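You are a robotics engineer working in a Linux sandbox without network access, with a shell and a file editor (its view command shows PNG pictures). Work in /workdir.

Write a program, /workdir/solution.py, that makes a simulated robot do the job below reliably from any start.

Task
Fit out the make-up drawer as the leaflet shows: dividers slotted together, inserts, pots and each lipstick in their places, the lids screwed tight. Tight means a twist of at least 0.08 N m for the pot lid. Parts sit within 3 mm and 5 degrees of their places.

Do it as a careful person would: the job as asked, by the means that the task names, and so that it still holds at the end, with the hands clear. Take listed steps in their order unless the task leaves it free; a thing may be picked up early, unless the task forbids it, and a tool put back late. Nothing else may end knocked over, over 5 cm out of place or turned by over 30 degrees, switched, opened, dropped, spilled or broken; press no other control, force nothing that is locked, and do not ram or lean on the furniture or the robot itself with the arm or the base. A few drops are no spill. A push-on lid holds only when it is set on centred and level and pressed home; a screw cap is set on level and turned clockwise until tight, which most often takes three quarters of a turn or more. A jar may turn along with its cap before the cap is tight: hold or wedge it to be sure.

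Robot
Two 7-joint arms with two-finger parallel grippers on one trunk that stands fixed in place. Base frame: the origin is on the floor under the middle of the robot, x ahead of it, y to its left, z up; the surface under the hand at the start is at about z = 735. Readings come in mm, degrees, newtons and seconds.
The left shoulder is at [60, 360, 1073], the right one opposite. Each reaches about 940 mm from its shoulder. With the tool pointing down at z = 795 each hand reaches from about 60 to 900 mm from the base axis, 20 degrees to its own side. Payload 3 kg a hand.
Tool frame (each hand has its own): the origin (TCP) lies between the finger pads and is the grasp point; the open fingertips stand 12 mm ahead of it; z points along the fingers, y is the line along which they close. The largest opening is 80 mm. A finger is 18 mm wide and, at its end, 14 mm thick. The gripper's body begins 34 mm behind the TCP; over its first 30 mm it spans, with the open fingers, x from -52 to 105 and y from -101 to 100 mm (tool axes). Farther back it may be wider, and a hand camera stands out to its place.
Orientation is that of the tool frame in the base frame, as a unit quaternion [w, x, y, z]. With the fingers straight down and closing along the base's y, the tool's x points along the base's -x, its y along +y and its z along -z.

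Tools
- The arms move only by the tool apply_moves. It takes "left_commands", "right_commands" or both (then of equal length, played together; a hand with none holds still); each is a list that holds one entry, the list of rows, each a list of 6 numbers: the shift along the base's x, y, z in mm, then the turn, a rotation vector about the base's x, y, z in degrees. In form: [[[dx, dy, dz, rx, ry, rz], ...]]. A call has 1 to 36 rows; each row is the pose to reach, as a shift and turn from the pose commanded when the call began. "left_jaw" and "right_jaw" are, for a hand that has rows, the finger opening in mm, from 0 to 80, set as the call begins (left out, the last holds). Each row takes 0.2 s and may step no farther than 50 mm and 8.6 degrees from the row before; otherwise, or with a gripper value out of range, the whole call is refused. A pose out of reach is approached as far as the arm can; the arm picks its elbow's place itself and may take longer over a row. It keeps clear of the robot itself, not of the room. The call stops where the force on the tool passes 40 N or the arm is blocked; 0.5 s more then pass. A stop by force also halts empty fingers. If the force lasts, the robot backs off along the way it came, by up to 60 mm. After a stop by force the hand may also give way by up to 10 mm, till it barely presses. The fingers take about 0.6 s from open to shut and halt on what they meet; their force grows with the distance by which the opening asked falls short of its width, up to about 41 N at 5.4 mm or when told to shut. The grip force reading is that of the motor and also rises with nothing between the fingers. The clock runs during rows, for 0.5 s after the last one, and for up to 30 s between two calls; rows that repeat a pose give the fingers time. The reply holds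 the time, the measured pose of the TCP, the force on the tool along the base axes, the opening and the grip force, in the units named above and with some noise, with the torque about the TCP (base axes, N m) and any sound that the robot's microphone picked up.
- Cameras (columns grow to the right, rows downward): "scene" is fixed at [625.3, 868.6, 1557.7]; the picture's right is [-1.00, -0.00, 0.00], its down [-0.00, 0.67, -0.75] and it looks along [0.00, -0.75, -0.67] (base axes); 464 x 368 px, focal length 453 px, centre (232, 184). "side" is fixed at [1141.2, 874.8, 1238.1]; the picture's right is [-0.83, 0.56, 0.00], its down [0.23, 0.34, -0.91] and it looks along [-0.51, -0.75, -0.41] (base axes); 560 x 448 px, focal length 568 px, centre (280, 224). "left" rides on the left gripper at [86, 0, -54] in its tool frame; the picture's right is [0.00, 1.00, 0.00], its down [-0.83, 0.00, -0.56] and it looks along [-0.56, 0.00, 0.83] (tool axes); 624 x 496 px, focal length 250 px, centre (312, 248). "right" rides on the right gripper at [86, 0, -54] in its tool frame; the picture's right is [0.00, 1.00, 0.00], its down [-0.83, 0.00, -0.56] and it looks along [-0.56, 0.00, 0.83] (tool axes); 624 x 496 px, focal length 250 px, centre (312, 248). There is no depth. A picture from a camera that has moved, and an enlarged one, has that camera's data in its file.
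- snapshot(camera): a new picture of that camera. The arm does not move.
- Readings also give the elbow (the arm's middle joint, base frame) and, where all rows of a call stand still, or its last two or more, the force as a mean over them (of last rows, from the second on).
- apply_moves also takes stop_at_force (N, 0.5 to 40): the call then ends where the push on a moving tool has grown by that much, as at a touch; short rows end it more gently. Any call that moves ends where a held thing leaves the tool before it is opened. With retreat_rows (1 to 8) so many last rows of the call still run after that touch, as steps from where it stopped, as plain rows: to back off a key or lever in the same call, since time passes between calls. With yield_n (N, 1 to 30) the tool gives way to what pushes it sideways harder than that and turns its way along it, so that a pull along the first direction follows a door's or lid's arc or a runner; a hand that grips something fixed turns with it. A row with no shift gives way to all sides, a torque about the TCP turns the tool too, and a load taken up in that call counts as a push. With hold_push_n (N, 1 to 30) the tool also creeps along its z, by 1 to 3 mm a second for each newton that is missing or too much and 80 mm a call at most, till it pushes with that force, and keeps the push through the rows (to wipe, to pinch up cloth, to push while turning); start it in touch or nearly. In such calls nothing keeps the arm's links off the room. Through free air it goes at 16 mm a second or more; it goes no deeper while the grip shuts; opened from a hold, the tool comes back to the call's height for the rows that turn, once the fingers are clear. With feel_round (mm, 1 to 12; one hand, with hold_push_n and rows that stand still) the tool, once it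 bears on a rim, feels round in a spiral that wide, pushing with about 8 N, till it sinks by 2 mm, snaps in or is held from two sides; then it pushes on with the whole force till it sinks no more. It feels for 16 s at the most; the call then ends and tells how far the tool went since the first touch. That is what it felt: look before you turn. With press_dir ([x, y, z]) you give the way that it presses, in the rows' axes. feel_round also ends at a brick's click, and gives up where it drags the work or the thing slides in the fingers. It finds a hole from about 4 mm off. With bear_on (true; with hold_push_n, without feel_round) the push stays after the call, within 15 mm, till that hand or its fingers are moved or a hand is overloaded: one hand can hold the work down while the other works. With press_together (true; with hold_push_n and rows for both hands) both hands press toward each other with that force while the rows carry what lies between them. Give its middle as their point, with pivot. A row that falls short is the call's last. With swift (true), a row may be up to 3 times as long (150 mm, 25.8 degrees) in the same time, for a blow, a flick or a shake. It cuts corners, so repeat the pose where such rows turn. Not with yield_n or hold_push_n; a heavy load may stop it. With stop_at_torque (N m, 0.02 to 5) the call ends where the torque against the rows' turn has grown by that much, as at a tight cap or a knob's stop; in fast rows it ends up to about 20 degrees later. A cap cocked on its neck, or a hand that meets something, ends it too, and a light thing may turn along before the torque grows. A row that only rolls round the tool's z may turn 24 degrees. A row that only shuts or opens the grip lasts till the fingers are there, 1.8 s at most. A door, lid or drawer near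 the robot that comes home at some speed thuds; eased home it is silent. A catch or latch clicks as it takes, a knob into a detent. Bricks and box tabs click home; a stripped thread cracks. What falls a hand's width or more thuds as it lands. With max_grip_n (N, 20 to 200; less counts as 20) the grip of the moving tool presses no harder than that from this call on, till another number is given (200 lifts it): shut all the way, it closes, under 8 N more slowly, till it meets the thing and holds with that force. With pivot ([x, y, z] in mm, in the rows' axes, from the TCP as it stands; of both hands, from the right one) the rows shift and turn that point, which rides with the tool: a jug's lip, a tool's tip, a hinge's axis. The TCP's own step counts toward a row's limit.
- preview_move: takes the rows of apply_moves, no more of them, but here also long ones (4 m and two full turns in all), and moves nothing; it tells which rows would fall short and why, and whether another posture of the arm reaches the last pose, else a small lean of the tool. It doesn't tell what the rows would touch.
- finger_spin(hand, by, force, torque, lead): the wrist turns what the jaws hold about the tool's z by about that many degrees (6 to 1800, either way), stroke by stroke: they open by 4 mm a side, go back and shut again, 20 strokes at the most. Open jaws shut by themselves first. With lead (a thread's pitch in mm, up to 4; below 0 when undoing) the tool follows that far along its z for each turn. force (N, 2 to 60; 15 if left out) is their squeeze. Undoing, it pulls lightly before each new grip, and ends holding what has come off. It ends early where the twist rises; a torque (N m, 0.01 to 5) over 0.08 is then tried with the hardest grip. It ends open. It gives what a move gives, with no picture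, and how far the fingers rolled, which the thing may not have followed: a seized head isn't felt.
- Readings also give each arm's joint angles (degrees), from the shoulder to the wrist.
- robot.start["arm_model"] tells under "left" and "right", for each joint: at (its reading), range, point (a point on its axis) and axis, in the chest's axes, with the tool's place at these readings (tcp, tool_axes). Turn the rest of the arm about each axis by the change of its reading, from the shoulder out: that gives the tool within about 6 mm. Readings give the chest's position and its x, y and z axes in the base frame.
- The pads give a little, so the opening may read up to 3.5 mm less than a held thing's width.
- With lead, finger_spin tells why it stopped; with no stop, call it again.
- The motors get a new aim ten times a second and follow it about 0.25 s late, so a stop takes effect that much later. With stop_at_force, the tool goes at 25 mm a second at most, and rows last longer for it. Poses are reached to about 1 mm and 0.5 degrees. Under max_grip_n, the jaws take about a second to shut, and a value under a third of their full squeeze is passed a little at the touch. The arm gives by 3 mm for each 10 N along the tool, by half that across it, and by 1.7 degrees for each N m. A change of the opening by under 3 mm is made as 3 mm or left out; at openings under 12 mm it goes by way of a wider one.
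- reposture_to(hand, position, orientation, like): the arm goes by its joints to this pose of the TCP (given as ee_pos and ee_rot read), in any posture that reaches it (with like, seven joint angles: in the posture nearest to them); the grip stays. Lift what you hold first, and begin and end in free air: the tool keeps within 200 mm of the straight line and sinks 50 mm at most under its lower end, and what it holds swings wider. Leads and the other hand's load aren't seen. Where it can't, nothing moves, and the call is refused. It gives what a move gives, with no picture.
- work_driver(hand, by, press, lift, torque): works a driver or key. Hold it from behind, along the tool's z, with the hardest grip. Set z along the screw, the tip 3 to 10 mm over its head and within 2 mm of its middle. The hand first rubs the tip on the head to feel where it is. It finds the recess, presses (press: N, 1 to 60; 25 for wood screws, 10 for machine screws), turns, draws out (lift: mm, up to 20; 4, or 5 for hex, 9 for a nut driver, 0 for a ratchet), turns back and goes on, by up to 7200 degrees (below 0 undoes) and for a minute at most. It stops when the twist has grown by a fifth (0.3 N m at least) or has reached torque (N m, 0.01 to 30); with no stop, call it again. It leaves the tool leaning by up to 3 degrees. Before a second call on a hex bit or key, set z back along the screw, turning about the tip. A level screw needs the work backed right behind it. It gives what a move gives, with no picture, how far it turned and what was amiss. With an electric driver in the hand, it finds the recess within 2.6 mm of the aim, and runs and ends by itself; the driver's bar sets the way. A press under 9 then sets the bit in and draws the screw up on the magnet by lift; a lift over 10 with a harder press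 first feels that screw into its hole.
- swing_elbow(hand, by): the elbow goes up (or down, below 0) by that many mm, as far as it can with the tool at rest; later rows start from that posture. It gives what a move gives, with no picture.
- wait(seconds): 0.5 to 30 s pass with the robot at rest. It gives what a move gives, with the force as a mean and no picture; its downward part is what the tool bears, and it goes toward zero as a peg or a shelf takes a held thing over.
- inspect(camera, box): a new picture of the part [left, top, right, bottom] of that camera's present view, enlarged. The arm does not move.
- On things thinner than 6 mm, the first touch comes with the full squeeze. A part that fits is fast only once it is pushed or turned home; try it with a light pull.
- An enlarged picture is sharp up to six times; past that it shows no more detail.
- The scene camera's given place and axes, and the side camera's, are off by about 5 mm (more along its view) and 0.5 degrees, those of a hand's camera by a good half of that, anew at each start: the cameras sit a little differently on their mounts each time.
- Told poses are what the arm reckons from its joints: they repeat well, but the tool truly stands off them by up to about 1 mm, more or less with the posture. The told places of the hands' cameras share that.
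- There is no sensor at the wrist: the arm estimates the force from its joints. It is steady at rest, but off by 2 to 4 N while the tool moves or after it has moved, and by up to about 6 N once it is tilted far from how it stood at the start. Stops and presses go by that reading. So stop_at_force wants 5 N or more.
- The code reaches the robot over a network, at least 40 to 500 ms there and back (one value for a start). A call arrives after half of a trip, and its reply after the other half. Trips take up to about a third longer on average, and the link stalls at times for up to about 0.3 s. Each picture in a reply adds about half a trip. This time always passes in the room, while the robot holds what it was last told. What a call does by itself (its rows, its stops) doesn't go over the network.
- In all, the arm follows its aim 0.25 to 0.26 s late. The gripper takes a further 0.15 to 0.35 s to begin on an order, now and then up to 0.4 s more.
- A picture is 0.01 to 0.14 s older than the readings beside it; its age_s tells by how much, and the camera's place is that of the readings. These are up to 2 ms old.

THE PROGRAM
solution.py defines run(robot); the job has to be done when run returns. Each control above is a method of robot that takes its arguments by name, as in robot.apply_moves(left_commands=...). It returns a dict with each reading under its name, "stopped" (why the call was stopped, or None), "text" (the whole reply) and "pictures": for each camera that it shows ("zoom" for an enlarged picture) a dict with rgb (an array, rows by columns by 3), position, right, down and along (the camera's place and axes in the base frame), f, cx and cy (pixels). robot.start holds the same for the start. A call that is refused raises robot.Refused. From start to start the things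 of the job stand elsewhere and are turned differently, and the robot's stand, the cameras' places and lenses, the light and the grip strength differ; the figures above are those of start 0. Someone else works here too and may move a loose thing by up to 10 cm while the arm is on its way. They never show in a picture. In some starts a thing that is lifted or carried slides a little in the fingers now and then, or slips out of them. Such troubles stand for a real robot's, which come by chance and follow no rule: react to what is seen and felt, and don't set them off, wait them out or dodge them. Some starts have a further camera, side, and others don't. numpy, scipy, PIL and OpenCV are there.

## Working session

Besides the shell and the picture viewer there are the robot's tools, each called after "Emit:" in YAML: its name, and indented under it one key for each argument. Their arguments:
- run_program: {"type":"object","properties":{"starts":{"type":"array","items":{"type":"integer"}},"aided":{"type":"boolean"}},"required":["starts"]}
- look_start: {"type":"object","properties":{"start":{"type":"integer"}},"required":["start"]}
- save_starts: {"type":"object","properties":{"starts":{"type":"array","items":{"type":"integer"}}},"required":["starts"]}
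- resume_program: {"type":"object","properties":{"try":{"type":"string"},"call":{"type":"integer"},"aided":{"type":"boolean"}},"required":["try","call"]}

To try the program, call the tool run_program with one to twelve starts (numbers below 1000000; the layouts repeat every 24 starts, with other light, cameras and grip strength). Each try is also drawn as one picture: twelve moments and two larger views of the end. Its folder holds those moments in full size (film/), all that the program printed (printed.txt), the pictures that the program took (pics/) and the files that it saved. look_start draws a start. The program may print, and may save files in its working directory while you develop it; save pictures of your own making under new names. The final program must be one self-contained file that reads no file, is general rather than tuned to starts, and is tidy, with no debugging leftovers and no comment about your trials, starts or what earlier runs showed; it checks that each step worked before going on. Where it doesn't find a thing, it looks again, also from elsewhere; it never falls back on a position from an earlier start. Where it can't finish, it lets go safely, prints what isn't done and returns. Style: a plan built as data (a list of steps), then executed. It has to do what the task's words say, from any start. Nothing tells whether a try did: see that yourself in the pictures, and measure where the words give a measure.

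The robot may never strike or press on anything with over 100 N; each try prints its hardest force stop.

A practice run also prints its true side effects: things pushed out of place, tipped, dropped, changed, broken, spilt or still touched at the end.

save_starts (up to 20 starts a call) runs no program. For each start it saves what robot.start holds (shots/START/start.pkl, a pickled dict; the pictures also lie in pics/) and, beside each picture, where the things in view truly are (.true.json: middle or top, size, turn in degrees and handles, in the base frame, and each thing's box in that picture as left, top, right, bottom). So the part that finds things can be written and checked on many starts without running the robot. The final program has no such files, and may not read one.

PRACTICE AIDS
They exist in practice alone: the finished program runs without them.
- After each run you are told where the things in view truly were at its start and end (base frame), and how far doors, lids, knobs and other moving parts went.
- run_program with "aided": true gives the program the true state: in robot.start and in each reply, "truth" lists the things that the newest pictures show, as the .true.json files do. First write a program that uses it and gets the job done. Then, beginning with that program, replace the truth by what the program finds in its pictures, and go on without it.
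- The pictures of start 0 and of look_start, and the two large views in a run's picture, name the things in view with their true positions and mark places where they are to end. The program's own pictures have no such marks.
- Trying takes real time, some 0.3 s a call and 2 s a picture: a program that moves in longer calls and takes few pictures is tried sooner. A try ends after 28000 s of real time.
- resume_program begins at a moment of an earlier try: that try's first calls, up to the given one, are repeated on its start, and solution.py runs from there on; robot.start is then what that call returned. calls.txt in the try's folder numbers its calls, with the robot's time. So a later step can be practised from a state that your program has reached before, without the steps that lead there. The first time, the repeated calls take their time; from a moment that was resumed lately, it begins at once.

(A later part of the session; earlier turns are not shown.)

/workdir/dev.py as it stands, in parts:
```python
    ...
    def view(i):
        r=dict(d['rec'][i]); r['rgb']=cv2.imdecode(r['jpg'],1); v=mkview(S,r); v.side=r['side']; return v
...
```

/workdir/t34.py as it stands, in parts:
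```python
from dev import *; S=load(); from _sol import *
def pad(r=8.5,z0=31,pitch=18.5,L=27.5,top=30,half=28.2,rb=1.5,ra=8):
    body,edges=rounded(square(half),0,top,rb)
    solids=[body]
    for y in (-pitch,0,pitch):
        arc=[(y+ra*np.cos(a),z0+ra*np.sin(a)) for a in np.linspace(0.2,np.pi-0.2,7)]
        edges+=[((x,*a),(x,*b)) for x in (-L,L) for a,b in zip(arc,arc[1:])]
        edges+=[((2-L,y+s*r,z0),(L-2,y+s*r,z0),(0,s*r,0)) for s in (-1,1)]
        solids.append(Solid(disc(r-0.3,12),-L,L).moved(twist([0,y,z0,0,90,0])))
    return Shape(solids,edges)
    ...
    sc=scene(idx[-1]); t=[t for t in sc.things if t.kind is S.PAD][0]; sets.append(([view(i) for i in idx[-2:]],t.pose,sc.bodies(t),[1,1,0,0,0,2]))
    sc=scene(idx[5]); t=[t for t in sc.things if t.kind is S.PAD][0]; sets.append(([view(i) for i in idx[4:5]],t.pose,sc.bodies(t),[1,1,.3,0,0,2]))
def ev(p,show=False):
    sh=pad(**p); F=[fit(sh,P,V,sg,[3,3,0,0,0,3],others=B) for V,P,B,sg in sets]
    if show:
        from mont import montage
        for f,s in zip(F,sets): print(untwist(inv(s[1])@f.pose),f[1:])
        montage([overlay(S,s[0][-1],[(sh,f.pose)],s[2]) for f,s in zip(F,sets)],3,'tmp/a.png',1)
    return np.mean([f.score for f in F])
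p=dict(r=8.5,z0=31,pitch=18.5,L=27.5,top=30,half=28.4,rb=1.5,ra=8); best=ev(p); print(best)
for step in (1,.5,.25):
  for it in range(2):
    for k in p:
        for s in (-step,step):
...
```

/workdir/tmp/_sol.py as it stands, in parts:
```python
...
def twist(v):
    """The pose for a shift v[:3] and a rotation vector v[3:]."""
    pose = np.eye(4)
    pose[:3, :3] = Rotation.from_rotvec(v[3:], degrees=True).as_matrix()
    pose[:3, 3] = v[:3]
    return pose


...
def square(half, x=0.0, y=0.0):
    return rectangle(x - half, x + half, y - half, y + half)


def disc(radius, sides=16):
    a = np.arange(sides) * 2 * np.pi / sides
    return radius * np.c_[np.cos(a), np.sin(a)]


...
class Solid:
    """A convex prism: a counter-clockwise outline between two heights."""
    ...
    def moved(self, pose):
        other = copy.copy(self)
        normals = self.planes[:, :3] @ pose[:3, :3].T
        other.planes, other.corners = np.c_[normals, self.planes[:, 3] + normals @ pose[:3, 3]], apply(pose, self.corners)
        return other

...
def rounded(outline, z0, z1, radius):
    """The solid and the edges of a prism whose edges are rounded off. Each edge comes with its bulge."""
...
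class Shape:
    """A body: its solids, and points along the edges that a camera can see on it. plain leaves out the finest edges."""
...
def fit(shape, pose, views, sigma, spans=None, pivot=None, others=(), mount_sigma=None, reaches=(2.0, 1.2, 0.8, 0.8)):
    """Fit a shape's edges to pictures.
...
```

View /workdir/tmp/a.png

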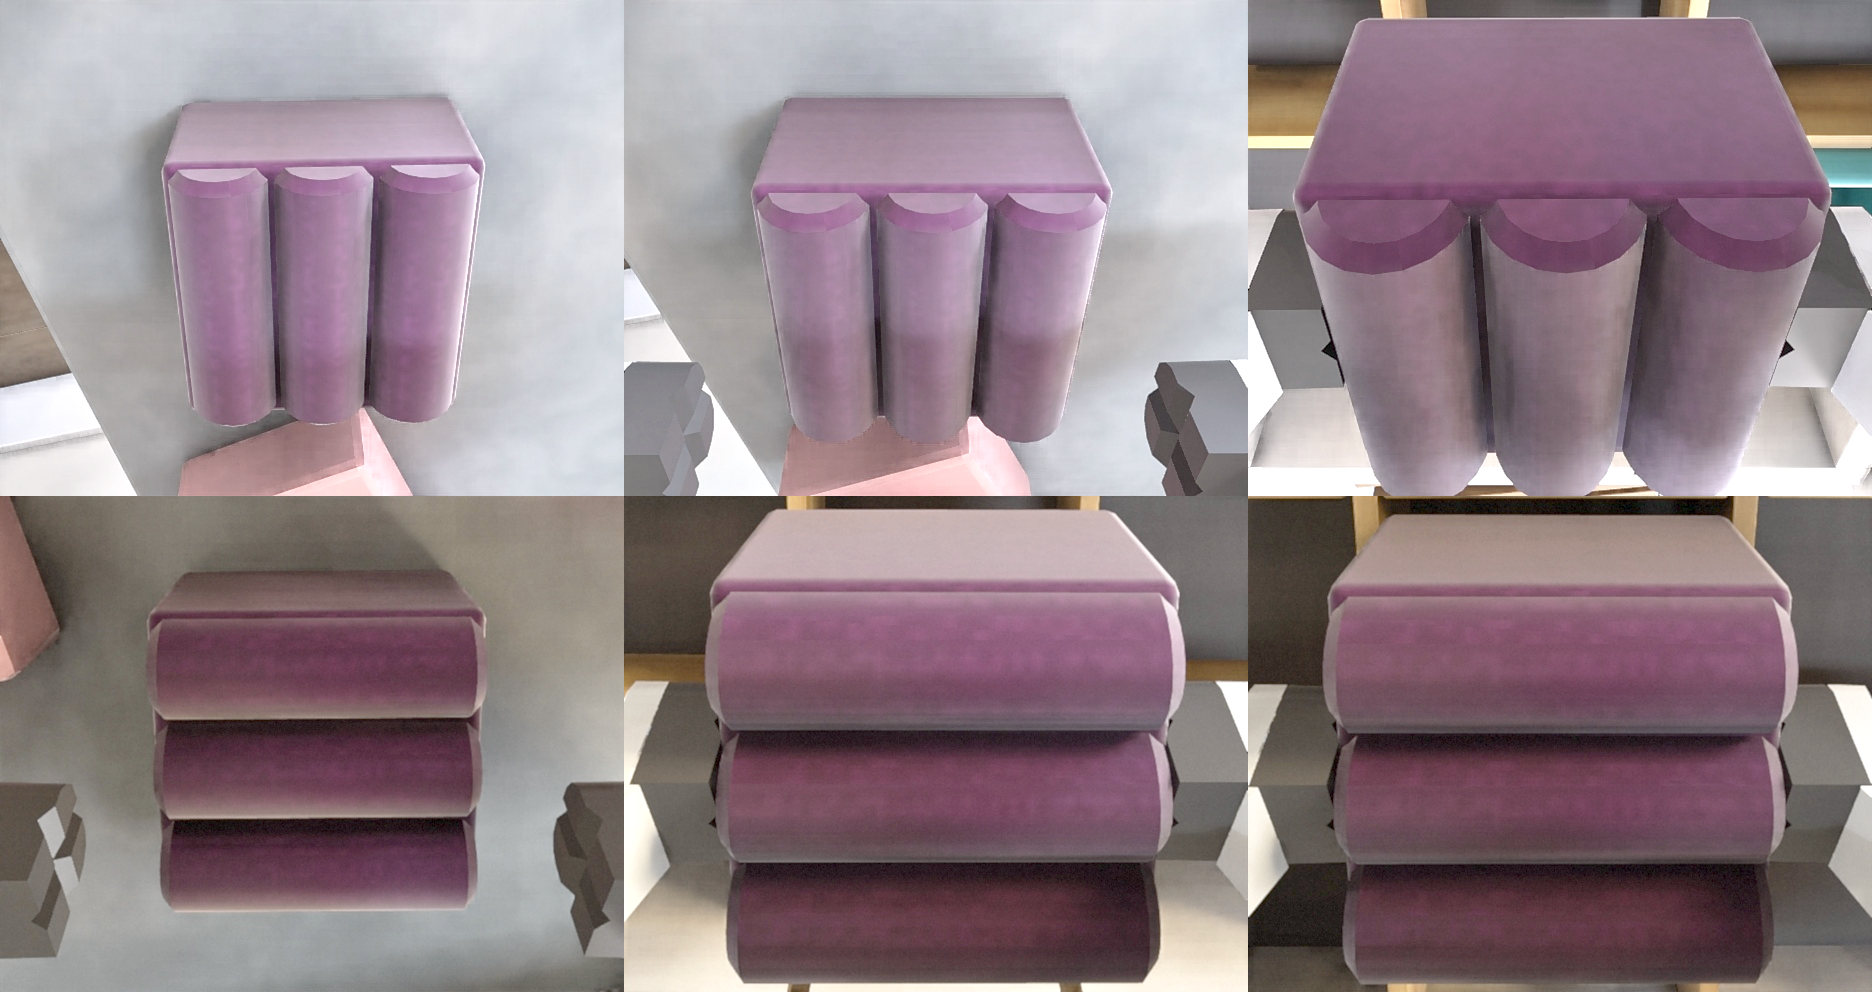

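```bash
cd /workdir && python3 - <<'EOF'
s=open('t34.py').read()
i=s.index('def pad('); j=s.index('sets=[]')
s=s[:i]+'''def pad(r=8.5,z0=31,pitch=18.5,L=27.5,top=30,half=28.2,rb=1.5,ch=2):
    body,edges=rounded(square(half),0,top,rb)
    solids=[body]
    for y in (-pitch,0,pitch):
        for x,ra in ((L,r-ch),(L-ch,r)):
            arc=[(y+ra*np.cos(a),z0+ra*np.sin(a)) for a in np.linspace(0.3,np.pi-0.3,7)]
            edges+=[((s*x,*a),(s*x,*b)) for s in (-1,1) for a,b in zip(arc,arc[1:])]
        edges+=[((2-L,y+s*r,z0),(L-2,y+s*r,z0),(0,s*r,0)) for s in (-1,1)]
        solids.append(Solid(disc(r,12),ch-L,L-ch).moved(twist([0,y,z0,0,90,0])))
    return Shape(solids,edges)
'''+s[j:]
s=s.replace("p=dict(r=8.5,z0=31,pitch=18.5,L=27.5,top=30,half=28.4,rb=1.5,ra=8)","p=dict(r=8.7,z0=31.3,pitch=18.3,L=27.5,top=32,half=28.5,rb=1.5,ch=2)").replace('(1,.5,.25)','(.5,.25)').replace("F=[fit(sh,P,V,sg,[3,3,0,0,0,3],others=B)","F=[fit(sh,P,V,np.multiply(sg,2),[4,4,0,0,0,3],others=B)")
s=s.replace("for k in p:","for k in [k for k in p if k!='half']:").replace("view(i) for i in idx[4:5]","view(i) for i in idx[3:5]")
open('t34.py','w').write(s)
EOF
python3 t34.py
```

```text
041_start26 [131, 141, 142, 143]
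037_start32 [95, 109, 110, 111]
0.502307136715754
{'r': 8.2, 'z0': 31.3, 'pitch': 17.8, 'L': 28.0, 'top': 31.5, 'half': 28.5, 'rb': 1.5, 'ch': 2} 0.5592446294950587
{'r': 8.2, 'z0': 31.3, 'pitch': 17.8, 'L': 28.0, 'top': 31.5, 'half': 28.5, 'rb': 1.5, 'ch': 2} 0.5592446294950587
[-0.21  0.71  0.    0.    0.    0.04] (np.float64(0.6522082018927445), 1268)
[-0.62 -2.28 -0.   -0.   -0.   -0.17] (np.float64(0.6563636363636364), 550)
[ 1.53 -0.   -0.06 -0.    0.    0.34] (np.float64(0.34608695652173915), 575)
[-0.31  0.36  0.   -0.    0.   -0.02] (np.float64(0.6868044515103339), 1258)
[-3.4   0.25  0.   -0.    0.    1.16] (np.float64(0.7625649913344887), 577)
[ 2.48  0.51 -0.13 -0.   -0.    1.08] (np.float64(0.2514395393474088), 521)
```

View /workdir/tmp/a.png

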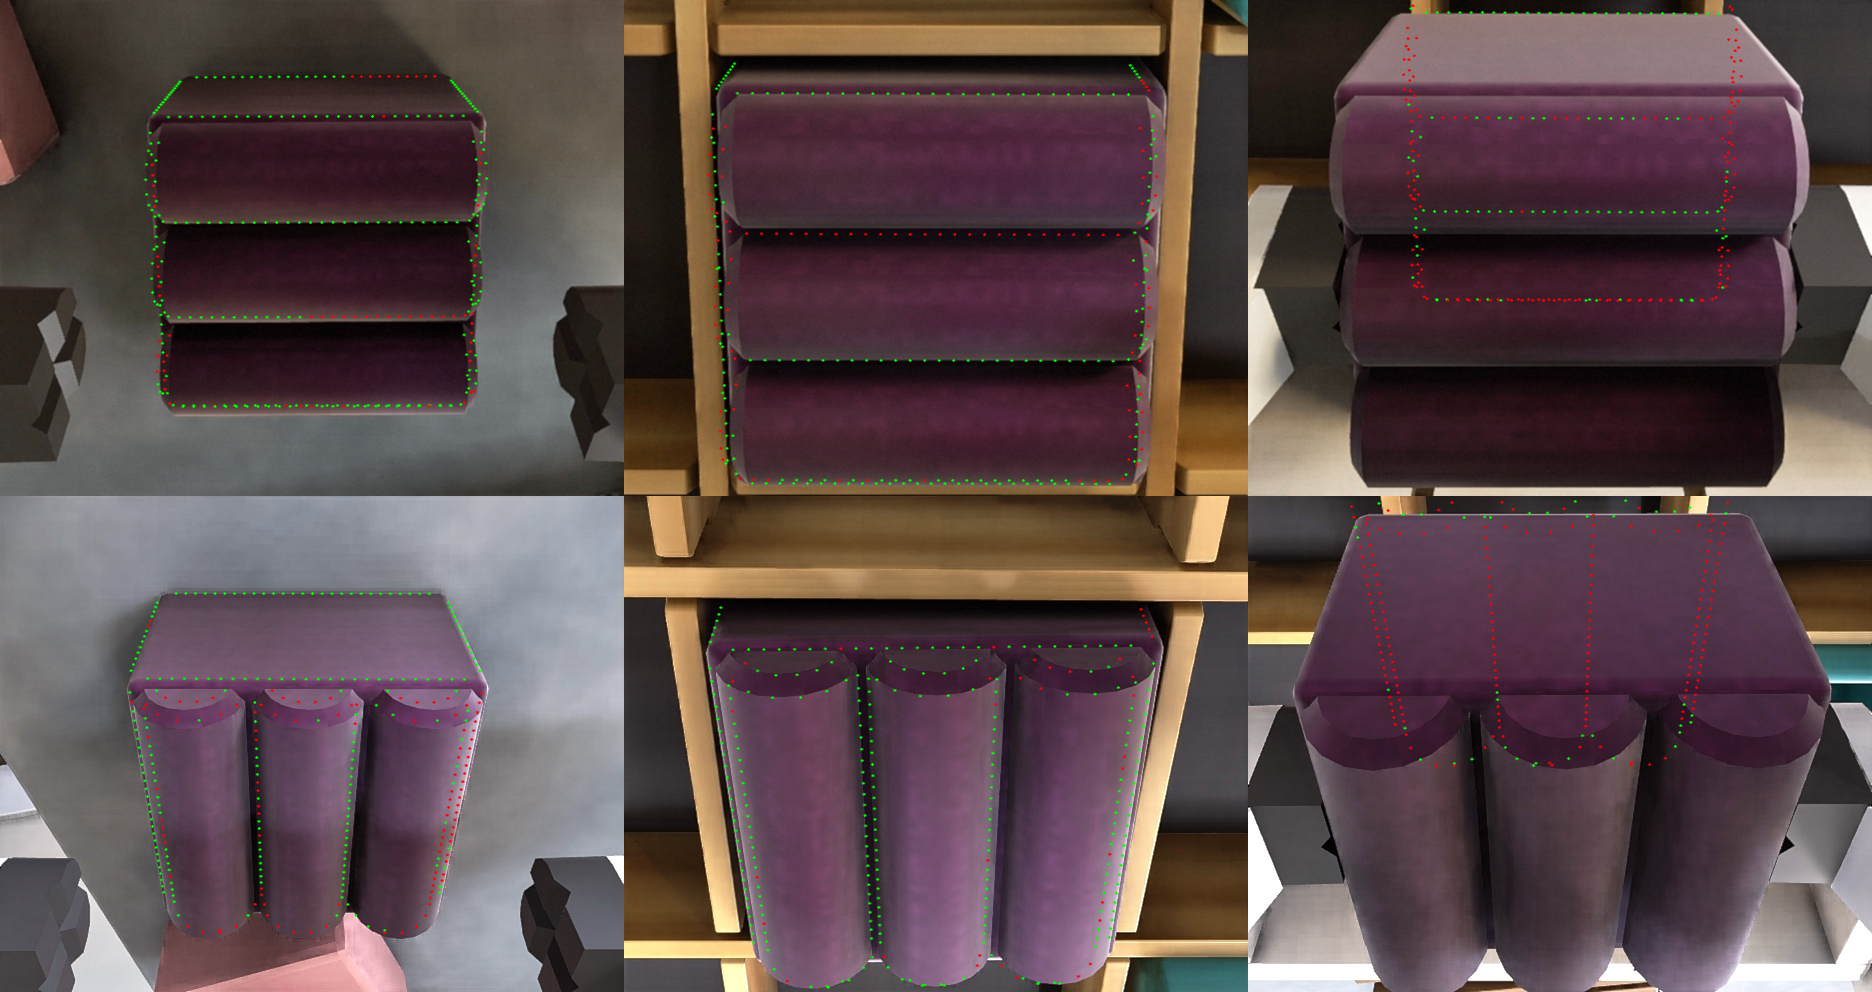

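```bash
cd /workdir; ls; wc -l src/*; cat src/0_head* src/a_geom* src/b_shapes*
```

```text
dev.py
dims.py
exp.py
explib.py
fitlib.py
m1.py
m2.py
mk.py
mkres.py
mont.py
ortho.py
pics
runs
shots
show.py
solution.py
src
start0
sub.py
t1.py
t10.py
t11.py
t12.py
t13.py
t14.py
t15.py
t16.py
t2.py
t20.py
t21.py
t22.py
t23.py
t24.py
t24b.py
t25.py
t26.py
t27.py
t28.py
t29.py
t3.py
t30.py
t31.py
t32.py
t33.py
t34.py
t4.py
t5.py
t6.py
t7.py
t8.py
t9.py
tmp
truth.py
x_a.py
x_b.py
x_c.py
x_d.py
x_dev.py
x_div.py
x_drop.py
x_e.py
x_f.py
x_g.py
x_h.py
x_i.py
x_run.py
x_slip.py
x_survey.py
x_t.py
    38 src/0_head.py
   220 src/a_geom.py
   181 src/b_shapes.py
   202 src/c_vision.py
   102 src/d_detect.py
   147 src/d_locate.py
   162 src/e_arm.py
   328 src/f_scene.py
   316 src/g_handle.py
   110 src/g_pass.py
   290 src/h_job.py
    53 src/i_plan.py
  2149 total
"""Fit out the make-up drawer: dividers, inserts, lipsticks, pots and lids, in the leaflet's order.

Lengths are in mm, angles in degrees, forces in newtons. Poses are 4 x 4 matrices in the base frame.
The drawer's frame lies under the middle of its floor, x to the right and y to the back as seen from the knob.
"""
import copy
import heapq
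import itertools
from collections import namedtuple
from contextlib import suppress
from functools import cached_property, lru_cache

import cv2
import numpy as np
from numpy.linalg import inv, norm
from scipy import ndimage
from scipy.optimize import least_squares
from scipy.spatial.transform import Rotation

TABLE = 735.0
HIGH = TABLE + 315
FLOOR, RIM, PANEL = 6.0, 52.3, 68.5
DIVIDER_HEIGHT, POT_HEIGHT = 28.0, 36.0
GRID = FLOOR + DIVIDER_HEIGHT
LID_HEIGHT, LID_RESTING, LID_SEATED, THREAD = 15.0, 30.7, 26.1, 1.9
RACK_FLOOR, RACK_RIBS, RACK_SLOTS = 10.0, 18.5, (-70, -35, 0, 35, 70)
FINGERTIP = 12.3
MOUNT_SIGMA = np.array([3, 3, 6, 0.35, 0.35, 0.35])

# Hue with its leeway, then the ranges of saturation and value, all after white balance.
COLOURS = {
    'pink': ((353, 24), (0.12, 0.6), (0.3, 2)), 'teal': ((183, 16), (0.25, 2), (0.05, 2)),
    'purple': ((305, 30), (0.22, 2), (0, 0.55)), 'pale': ((50, 90), (-1, 0.18), (0.68, 2)),
    'red': ((356, 10), (0.55, 2), (0.15, 2)), 'orange': ((20, 9), (0.55, 2), (0.3, 2)),
    'blue': ((223, 14), (0.45, 2), (0.1, 2)), 'black': ((0, 400), (-1, 0.55), (-1, 0.24)),
    'gold': ((45, 13), (0.33, 2), (0.2, 2)), 'wood': ((32, 14), (0.4, 2), (0.05, 2)),
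    'lit wood': ((37, 11), (0.18, 0.7), (0.58, 2)),
}
# ---------------------------------------------------------------- geometry

def frame(x=0.0, y=0.0, z=0.0, yaw=0.0):
    """An upright pose as a 4 x 4 matrix."""
    c, s = np.cos(np.radians(yaw)), np.sin(np.radians(yaw))
    return np.array([[c, -s, 0, x], [s, c, 0, y], [0, 0, 1, z], [0, 0, 0, 1.0]])


def twist(v):
    """The pose for a shift v[:3] and a rotation vector v[3:]."""
    pose = np.eye(4)
    pose[:3, :3] = Rotation.from_rotvec(v[3:], degrees=True).as_matrix()
    pose[:3, 3] = v[:3]
    return pose


def untwist(pose):
    return np.r_[pose[:3, 3], Rotation.from_matrix(pose[:3, :3]).as_rotvec(degrees=True)]


def apply(pose, points):
    return np.asarray(points, float) @ pose[:3, :3].T + pose[:3, 3]


def raised(pose, dz):
    return frame(z=dz) @ pose


def at_height(pose, z):
    return raised(pose, z - pose[2, 3])


def wrap(angle, period=360.0):
    return (angle + period / 2) % period - period / 2


def bearing(v):
    return np.degrees(np.arctan2(v[1], v[0]))


def yaw_of(pose):
    return bearing(pose[:, 0])


def tilt_of(pose):
    return np.degrees(np.arccos(np.clip(pose[2, 2], -1, 1)))


def levelled(pose, z):
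    return frame(pose[0, 3], pose[1, 3], z, yaw_of(pose))


def apart(a, b):
    """Distance over the ground between two poses."""
    return norm(a[:2, 3] - b[:2, 3])


def nearest_twin(pose, like, period):
    """Of the turns of a pose that look alike, the one nearest to another pose."""
    turn = yaw_of(inv(pose) @ like)
    return pose @ frame(yaw=turn - wrap(turn, period) if period else turn)


def tool_pose(x, y, z, heading, pitch=0.0):
    """Fingers down, the camera looking along the heading; pitch swings the fingertips that way."""
    return frame(x, y, z, heading) @ twist([0, 0, 0, 0, 180 - pitch, 0])


def heading_of(tool):
    return bearing(tool[:, 1]) - 90


def pitch_of(tool):
    return np.degrees(np.arctan2(-tool[2, 0], -tool[2, 2]))


# The turns that bring each side of a box to the top.
FACES = [twist([0, 0, 0, *turn]) for turn in ((0, 0, 0), (180, 0, 0), (90, 0, 0), (-90, 0, 0), (0, 90, 0), (0, -90, 0))]


def rectangle(x0, x1, y0, y1):
    return np.array([[x0, y0], [x1, y0], [x1, y1], [x0, y1]], float)


def square(half, x=0.0, y=0.0):
    return rectangle(x - half, x + half, y - half, y + half)


def disc(radius, sides=16):
    a = np.arange(sides) * 2 * np.pi / sides
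    return radius * np.c_[np.cos(a), np.sin(a)]


def outline_normals(polygon):
    d = np.roll(polygon, -1, 0) - polygon
    return np.c_[d[:, 1], -d[:, 0]] / (norm(d, axis=1, keepdims=True) + 1e-9)


def gap(a, b):
    """Clearance between two convex polygons, below zero where they overlap."""
    axes = np.vstack([outline_normals(a), outline_normals(b)])
    pa, pb = a @ axes.T, b @ axes.T
    return np.maximum(pa.min(0) - pb.max(0), pb.min(0) - pa.max(0)).max()


def hull(points):
    return cv2.convexHull(np.asarray(points, np.float32)[:, :2].copy())[:, 0].astype(float)


class Solid:
    """A convex prism: a counter-clockwise outline between two heights."""

    def __init__(self, outline, z0, z1):
        n = outline_normals(outline)
        self.planes = np.vstack([np.c_[n, np.zeros(len(n)), (n * outline).sum(1)], [0, 0, 1, z1], [0, 0, -1, -z0]])
        self.corners = np.vstack([np.c_[outline, np.full(len(outline), z)] for z in (z0, z1)])

    def moved(self, pose):
        other = copy.copy(self)
        normals = self.planes[:, :3] @ pose[:3, :3].T
        other.planes, other.corners = np.c_[normals, self.planes[:, 3] + normals @ pose[:3, 3]], apply(pose, self.corners)
        return other

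    def depth(self, points):
        """How far inside each point lies, below zero outside."""
        return (self.planes[:, 3] - points @ self.planes[:, :3].T).min(-1)

    def front(self, points, eye, grow=0.0):
        """The share of the way from each point to the eye at which it last leaves the solid, zero if it misses it."""
        room = self.planes[:, 3] + grow - points @ self.planes[:, :3].T
        rate = (eye - points) @ self.planes[:, :3].T
        t = room / np.where(abs(rate) < 1e-9, 1e-9, rate)
        enter = np.where(rate <= -1e-9, t, 0).max(1)
        leave = np.where(rate > -1e-9, t, 1).min(1)
        return leave * (enter < leave)


def ring(outline, z):
    corners = np.c_[outline, np.full(len(outline), z)]
    return list(zip(corners, np.roll(corners, -1, 0)))


def posts(outline, z0, z1):
    return [((x, y, z0), (x, y, z1)) for x, y in outline]


def rounded(outline, z0, z1, radius):
    """The solid and the edges of a prism whose edges are rounded off. Each edge comes with its bulge."""
    normals = np.c_[outline_normals(outline), np.zeros(len(outline))]
    mitres = (normals + np.roll(normals, 1, 0)) / (1 + (normals * np.roll(normals, 1, 0)).sum(1, keepdims=True))
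    core, edges = outline - radius * mitres[:, :2], []
    for z, up in ((z0 + radius, -1), (z1 - radius, 1)):
        for (a, b), bulge in zip(ring(core, z), (normals + [0, 0, up]) * radius * 0.707):
            edges.append((a + bulge, b + bulge, bulge))
    if len(outline) == 4:
        edges += [(a + bulge, b + bulge, bulge)
                  for (a, b), bulge in zip(posts(core, z0 + radius, z1 - radius), mitres * radius * 0.707)]
    return Solid(outline - 0.3 * radius * mitres[:, :2], z0, z1 - 0.3 * radius), edges


class Shape:
    """A body: its solids, and points along the edges that a camera can see on it. plain leaves out the finest edges."""

    def __init__(self, solids, edges=(), step=2.0):
        self.solids = solids
        self.corners = np.vstack([s.corners for s in solids])
        self.size, self.middle = np.ptp(self.corners, axis=0), (self.corners.min(0) + self.corners.max(0)) / 2
        samples = []
        for edge in edges:
            a, b, bulge = np.array((*edge, (0, 0, 0))[:3], float)
            length = norm(b - a)
            count, trim = max(1, int(length / step)), min(1.0 / length, 0.2)
            shares = trim + (1 - 2 * trim) * (np.arange(count) + 0.5) / count
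            samples += [(a + share * (b - a), (b - a) / length, bulge) for share in shares]
        self.points, self.tangents, self.bulges = np.reshape(samples, (-1, 3, 3)).transpose(1, 0, 2)
        self.plain = self

    @cached_property
    def skin(self):
        """Points spread over the body's surface, and the area that each stands for as seen along each axis."""
        counts = np.maximum(2, np.rint(self.size / ((self.size.prod() / self.size).sum() / 130) ** 0.5)).astype(int)
        points, areas = [], []
        for axis in np.eye(3):
            ticks = [((np.arange(count) + 0.5) / count - 0.5) * size for size, count in zip(self.size, counts)]
            for foot in itertools.product(*[[0] if along else tick for tick, along in zip(ticks, axis)]):
                line = self.middle + foot + np.linspace(-0.5, 0.5, 60)[:, None] * axis * self.size
                inside = line[self.depth(np.eye(4), line) > -0.01]
                points += [*inside[:1], *inside[-1:]]
                areas += [axis * (self.size / counts).prod() / (self.size / counts)] * (len(points) - len(areas))
        return np.array(points), np.array(areas)

    def plus(self, other, pose):
        """This shape with another one set into it."""
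        both = Shape(self.solids + [s.moved(pose) for s in other.solids])
        both.points = np.vstack([self.points, apply(pose, other.points)])
        both.tangents = np.vstack([self.tangents, other.tangents @ pose[:3, :3].T])
        both.bulges = np.vstack([self.bulges, other.bulges @ pose[:3, :3].T])
        return both

    def seen_from(self, pose, eye):
        """Where the edge points appear: a rounded edge that forms the outline is seen where the view grazes it."""
        side = np.cross(self.tangents, self.points - apply(inv(pose), eye))
        side /= norm(side, axis=1, keepdims=True)
        lean, radius = (side * self.bulges).sum(1, keepdims=True), norm(self.bulges, axis=1, keepdims=True)
        grazed = (abs(lean) > 0.707 * radius) | (radius > 3)
        return apply(pose, self.points + grazed * (np.sign(lean) * radius * side - self.bulges))

    def hides(self, pose, points, eye, grow):
        back = inv(pose)
        points, eye = apply(back, points), apply(back, eye)
        return np.any([s.front(points, eye, grow) > 0 for s in self.solids], axis=0)

    def depth(self, pose, points):
        points = apply(inv(pose), points)
        return np.max([s.depth(points) for s in self.solids], axis=0)

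    def footprint(self, pose):
        return hull(apply(pose, self.corners))


# ---------------------------------------------------------------- the things (origins under their middles)

def drawer_shape():
    inner, outer, panel = rectangle(-126, 126, -94, 94), rectangle(-138, 138, -106, 106), rectangle(-148, 148, -120, -106)
    edges = ring(inner, FLOOR) + ring(inner, RIM) + ring(outer, RIM)[1:] + ring(panel, PANEL)
    grooves = [frame(x, 94 * s, 0, 90 * s) for x in (-64, 0, 64) for s in (-1, 1)]
    grooves += [frame(126 * s, y, 0, 90 - 90 * s) for y in (-32, 32) for s in (-1, 1)]
    for groove in grooves:
        sides = posts([(0, -2.35), (0, 2.35)], FLOOR, RIM) + ring(rectangle(0, 4.2, -2.35, 2.35), RIM)[:3]
        edges += [apply(groove, side) for side in sides]
    walls = [rectangle(-138, -126, -106, 106), rectangle(126, 138, -106, 106),
             rectangle(-126, 126, 94, 106), rectangle(-126, 126, -106, -94)]
    solids = [Solid(w, 0, RIM - 0.01) for w in walls] + [Solid(panel, 0, PANEL), Solid(inner, 0, FLOOR),
                                                         Solid(rectangle(-12, 12, -148, -120), 22, 46)]
    return Shape(solids, edges, 4.0)


def divider_shape(half, notches, pose):
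    """A plate with notches half way down from its upper edge, turned to a pose."""
    ends = [-half] + [x + s * 2.25 for x in notches for s in (-1, 1)] + [half]
    lines = [((1.2 - half, 0), (half - 1.2, 0))] + [((x, 1.2), (x, 14)) for x in (-half, half)]
    lines += [((x - 2.25, 13.5), (x + 2.25, 13.5)) for x in notches]
    corners, solids = [(-half, 1.2), (half, 1.2)], [Solid(rectangle(-half, half, -2, 2), 0, 13.5)]
    for x0, x1 in zip(ends[::2], ends[1::2]):
        lines += [((x0 + 1.2, 28), (x1 - 1.2, 28)), ((x0, 14), (x0, 26)), ((x1, 14), (x1, 26))]
        corners += [(x0 + 1.2, 28), (x1 - 1.2, 28), (x0, 26.6), (x1, 26.6)]
        solids.append(Solid(rectangle(x0, x1, -2, 2), 13, DIVIDER_HEIGHT))
    edges = [((x0, y, z0), (x1, y, z1)) for (x0, z0), (x1, z1) in lines for y in (-2, 2)]
    tips = [((x, y, z), (x, y + 0.3, z)) for x, z in corners for y in np.arange(-1.2, 1.1, 0.3)]
    shape, plain = (Shape([s.moved(pose) for s in solids], apply(pose, lines), 4.0) for lines in (edges + tips, edges))
    shape.plain = plain
    return shape


def rack_shape():
    base = rectangle(-65, 65, -84.5, 84.5)
    ribs = [rectangle(-65, 65, y - 8.4, y + 8.4) for y in RACK_SLOTS]
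    edges = ring(base, 0) + ring(base, RACK_FLOOR) + [e for rib in ribs for e in ring(rib, RACK_RIBS)]
    return Shape([Solid(base, 0, RACK_FLOOR)] + [Solid(rib, 0, RACK_RIBS) for rib in ribs], edges, 4.0)


def stand_shape():
    low, high = rectangle(-28.3, 28.3, -28.3, 0), rectangle(-28.3, 28.3, 0, 28.3)
    edges = ring(square(28.3), 0.3) + ring(high, 39.7) + [e for k, e in enumerate(ring(low, 32.8)) if k != 2]
    edges += posts(low[:2], 0, 33) + posts(high[2:], 0, 40)
    for x, y in itertools.product((-13.5, 13.5), repeat=2):
        edges += ring(square(9.15, x, y), 40 if y > 0 else 33)
    return Shape([Solid(low, 0, 32.8), Solid(high, 0, 39.7)], edges)


def caddy_shape():
    edges = ring(square(28.3), 0.3) + ring(square(28.3), 37.4) + ring(square(25.5), 37.4) + posts(square(27.8), 0, 38)
    return Shape([Solid(square(27.8), 0, 37.4)], edges)


def pad_shape():
    edges = ring(square(28.2), 0.3) + ring(square(28.2), 30) + posts(square(28.1), 0, 30)
    solids = [Solid(square(28.1), 0, 30)]
    for y in (-18.5, 0, 18.5):
        arc = [(y + 8 * np.cos(a), 31 + 8 * np.sin(a)) for a in np.linspace(0.2, np.pi - 0.2, 7)]
        edges += [((x, *a), (x, *b)) for x in (-27.5, 27.5) for a, b in zip(arc, arc[1:])]
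        solids += [Solid(rectangle(-27.4, 27.4, y - 5.5, y + 5.5), 0, 37.5)]
    return Shape(solids, edges)


def pot_shape():
    edges = ring(square(27.1), 0.3) + ring(square(26.9), 25.3) + posts(square(26.9), 0, 25)
    edges += ring(disc(13.4, 36), POT_HEIGHT) + ring(disc(16.1, 36), 26)
    return Shape([Solid(square(26.9), 0, 25.3), Solid(disc(16), 0, POT_HEIGHT)], edges)


def lipstick_shape():
    (base, base_edges), (cap, cap_edges) = rounded(square(8.5), 0, 18, 1.3), rounded(square(8.45), 18, 50, 1.3)
    return Shape([base, cap], base_edges[:4] + base_edges[8:] + cap_edges, 1.5)


def lid_shape():
    edges = ring(disc(19.85, 48), 0.2) + ring(disc(17.5, 48), 0.2) + ring(disc(19.1, 48), 14.6)
    return Shape([Solid(disc(19.8), 0, 13.6), Solid(disc(19), 0, 14.6)], edges)


def leaflet_shape():
    """A board that leans back by 30 degrees, its origin under the middle of its lower edge."""
    face = np.array([(-211, 0, 2), (211, 0, 2), (211, 152, 265), (-211, 152, 265)], float)
    board = Solid(rectangle(-211, 211, 0, 155), 0, 265)
    board.planes = np.vstack([board.planes, [0, -0.866, 0.5, 1]])
    return Shape([board], list(zip(face, np.roll(face, -1, 0))), 8.0)


@lru_cache
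def hand_shape(opening, whole=False):
    """The gripper in its tool frame, as it blocks its camera's view, or whole, with the camera and the wrist."""
    solids = [Solid(rectangle(-22, 22, -101, 101), -110, -34)]
    for s in (-1, 1):
        for y0, y1, z0, z1 in ((0, 14.5, -10, 12), (5, 21, -20, -10), (11, 27, -34, -20)):
            solids.append(Solid(rectangle(-10, 10, *sorted((s * (opening / 2 + y0), s * (opening / 2 + y1)))), z0, z1))
    if whole:
        solids += [Solid(rectangle(-54, 108, -27, 27), -130, -44), Solid(disc(85, 12), -290, -130)]
    return Shape(solids)


@lru_cache
def hand_points(opening):
    """Points on the skin of the gripper, its camera and the wrist, in the tool frame."""
    half = opening / 2
    finger = [(x, s * (half + y), z) for s in (-1, 1) for x in (-9, -3, 3, 9)
              for y, z in ((0, 12), (7, 12), (14, 12), (14.5, 4), (14.5, -8), (21, -18), (27, -26))]
    body = itertools.product((-19, -6, 6, 19), np.linspace(-101, 101, 21), (-34, -100))
    profile = ((94, -48), (76, -59), (106, -64), (-28, -44.5), (-40, -44.5), (-52, -44.5))
    camera = [(x, y, z) for y in (-22, -11, 0, 11, 22) for x, z in profile]
    wrist = [(x, y, z) for x, y in disc(85, 12) for z in (-130, -180, -230)]
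    return np.array(finger + list(body) + camera + wrist, float)


def lattice(x, y):
    return np.array(list(itertools.product(x, y)), float)


def blob(colour, inside, outside, heights):
    """Marks of a body that has one colour within a radius and not beyond another."""
    core = np.vstack([disc(inside * k / 3, 4 * k) for k in (1, 2, 3)])
    return [(colour, z, core, 1 / len(heights)) for z in heights] + [(colour, heights[0], disc(outside), -1)]


def leaflet_marks():
    """Pale paper around three rows of three drawings."""
    marks = [('pale', z, lattice(range(-195, 200, 15), [0.577 * z]), 0.25) for z in (12, 86)]
    for z in (47, 123, 199):
        paper, drawings = lattice((-200, -190, -76, -60, 60, 76, 190, 200), [0.577 * z]), lattice((-136, 0, 136), (-8, 8))
        marks += [('pale', z, paper, 0.2), ('pale', z, drawings + [0, 0.577 * z], -0.36)]
    return marks


def rack_marks():
    comb = [(x, y) for y in RACK_SLOTS for x in range(-120, 121, 12) if abs(x) < 90 or y > 0]
    around = [(x, y) for x in (-112, 112) for y in RACK_SLOTS[:3]] + list(lattice(range(-60, 61, 30), (-105, 105)))
    return [('wood', z, np.array(comb, float), 1 / 2) for z in (34, 22)] + [('wood', 34, np.array(around, float), -0.7)]


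def stand_marks():
    bars = [(a, b) for a in (-25.5, 0, 25.5) for b in range(-24, 25, 6)]
    return [('pale', 36, np.array(bars + [(b, a) for a, b in bars]), 1.3), ('pale', 36, square(13.5), -0.4),
            ('pale', 36, disc(46), -1)]


def lipstick_marks(colour):
    return blob(colour, 5, 16, (46, 35, 24)) + [('gold', 6, disc(7, 8), 0.4)]


# period: the turn after which a thing looks the same, 0 if it is round.
# marks: (colour, height, points, weight) that tell it from its surroundings when it stands on the table.
# hold: the width and height of the part to grip from above, how deep to grip it, at which headings, how far off its middle.
# box: the size of the block at its foot that can be gripped from any other side.
# coats: the colours that it shows however it lies, on what share of its skin, between which heights.
Kind = namedtuple('Kind', 'name shape period marks hold box coats', defaults=(None,) * 4)
Hold = namedtuple('Hold', 'width top depths headings offsets', defaults=((0,),))
Coat = namedtuple('Coat', 'colour share low high', defaults=(0.8, 0, 99))
ENDS, SQUARE, DIAGONAL, ANY = (0, 180), range(0, 360, 90), range(45, 360, 90), range(0, 360, 45)
BEECH = (Coat('lit wood', 0.55), Coat('wood', 0.45))
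DRAWER = Kind('drawer', drawer_shape(), 360)
LEAFLET = Kind('leaflet', leaflet_shape(), 360, leaflet_marks())
RACK = Kind('rack', rack_shape(), 360, rack_marks())
LONG = Kind('long divider', divider_shape(129.5, (-64, 0, 64), np.eye(4)), 180, None,
            Hold(4, 28, (17, 10), ENDS, (45,)), (259, 4, 28), BEECH)
SHORT = Kind('short divider', divider_shape(97.5, (-32, 32), twist([0, 0, DIVIDER_HEIGHT, 180, 0, 0])), 180, None,
             Hold(4, 28, (17, 10), ENDS, (12,)), (195, 4, 28), BEECH)
CADDY = Kind('pin caddy', caddy_shape(), 90, blob('teal', 26, 44, (36, 22)),
             Hold(57, 38, (18, 8), SQUARE), (57, 57, 38), (Coat('teal'),))
PAD = Kind('ring pad', pad_shape(), 180, blob('purple', 25, 44, (32, 20)),
           Hold(57, 36, (20, 7), SQUARE), (57, 57, 30), (Coat('purple'),))
STAND = Kind('lipstick stand', stand_shape(), 360, stand_marks(),
             Hold(57, 36, (18, 7), SQUARE), (57, 57, 33), (Coat('pale', 0.45),))
POT = Kind('pot', pot_shape(), 90, blob('pink', 24, 43, (25, 14)),
           Hold(33, 36, (8.5,), DIAGONAL), (55, 55, 26), (Coat('pink'),))
LID = Kind('lid', lid_shape(), 0, blob('gold', 17, 27, (14,)),
           Hold(40, 15, (12.5, 9), ANY, (5, -5)), (40, 40, 15), (Coat('gold', 0.7),))
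RED, ORANGE, BLACK, BLUE = (Kind(f'{colour} lipstick', lipstick_shape(), 90, lipstick_marks(colour), Hold(16, 50, (19, 13), SQUARE),
                                 (17, 17, 50), (Coat(colour, 0.7, 18), Coat('gold', 0.35, 0, 18)))
                            for colour in ('red', 'orange', 'black', 'blue'))
DIVIDERS = (LONG, SHORT)
STOCK = ((POT, 4), (CADDY, 1), (PAD, 1), (STAND, 1), (RED, 1), (ORANGE, 1), (BLUE, 1), (BLACK, 1), (LID, 4))
```

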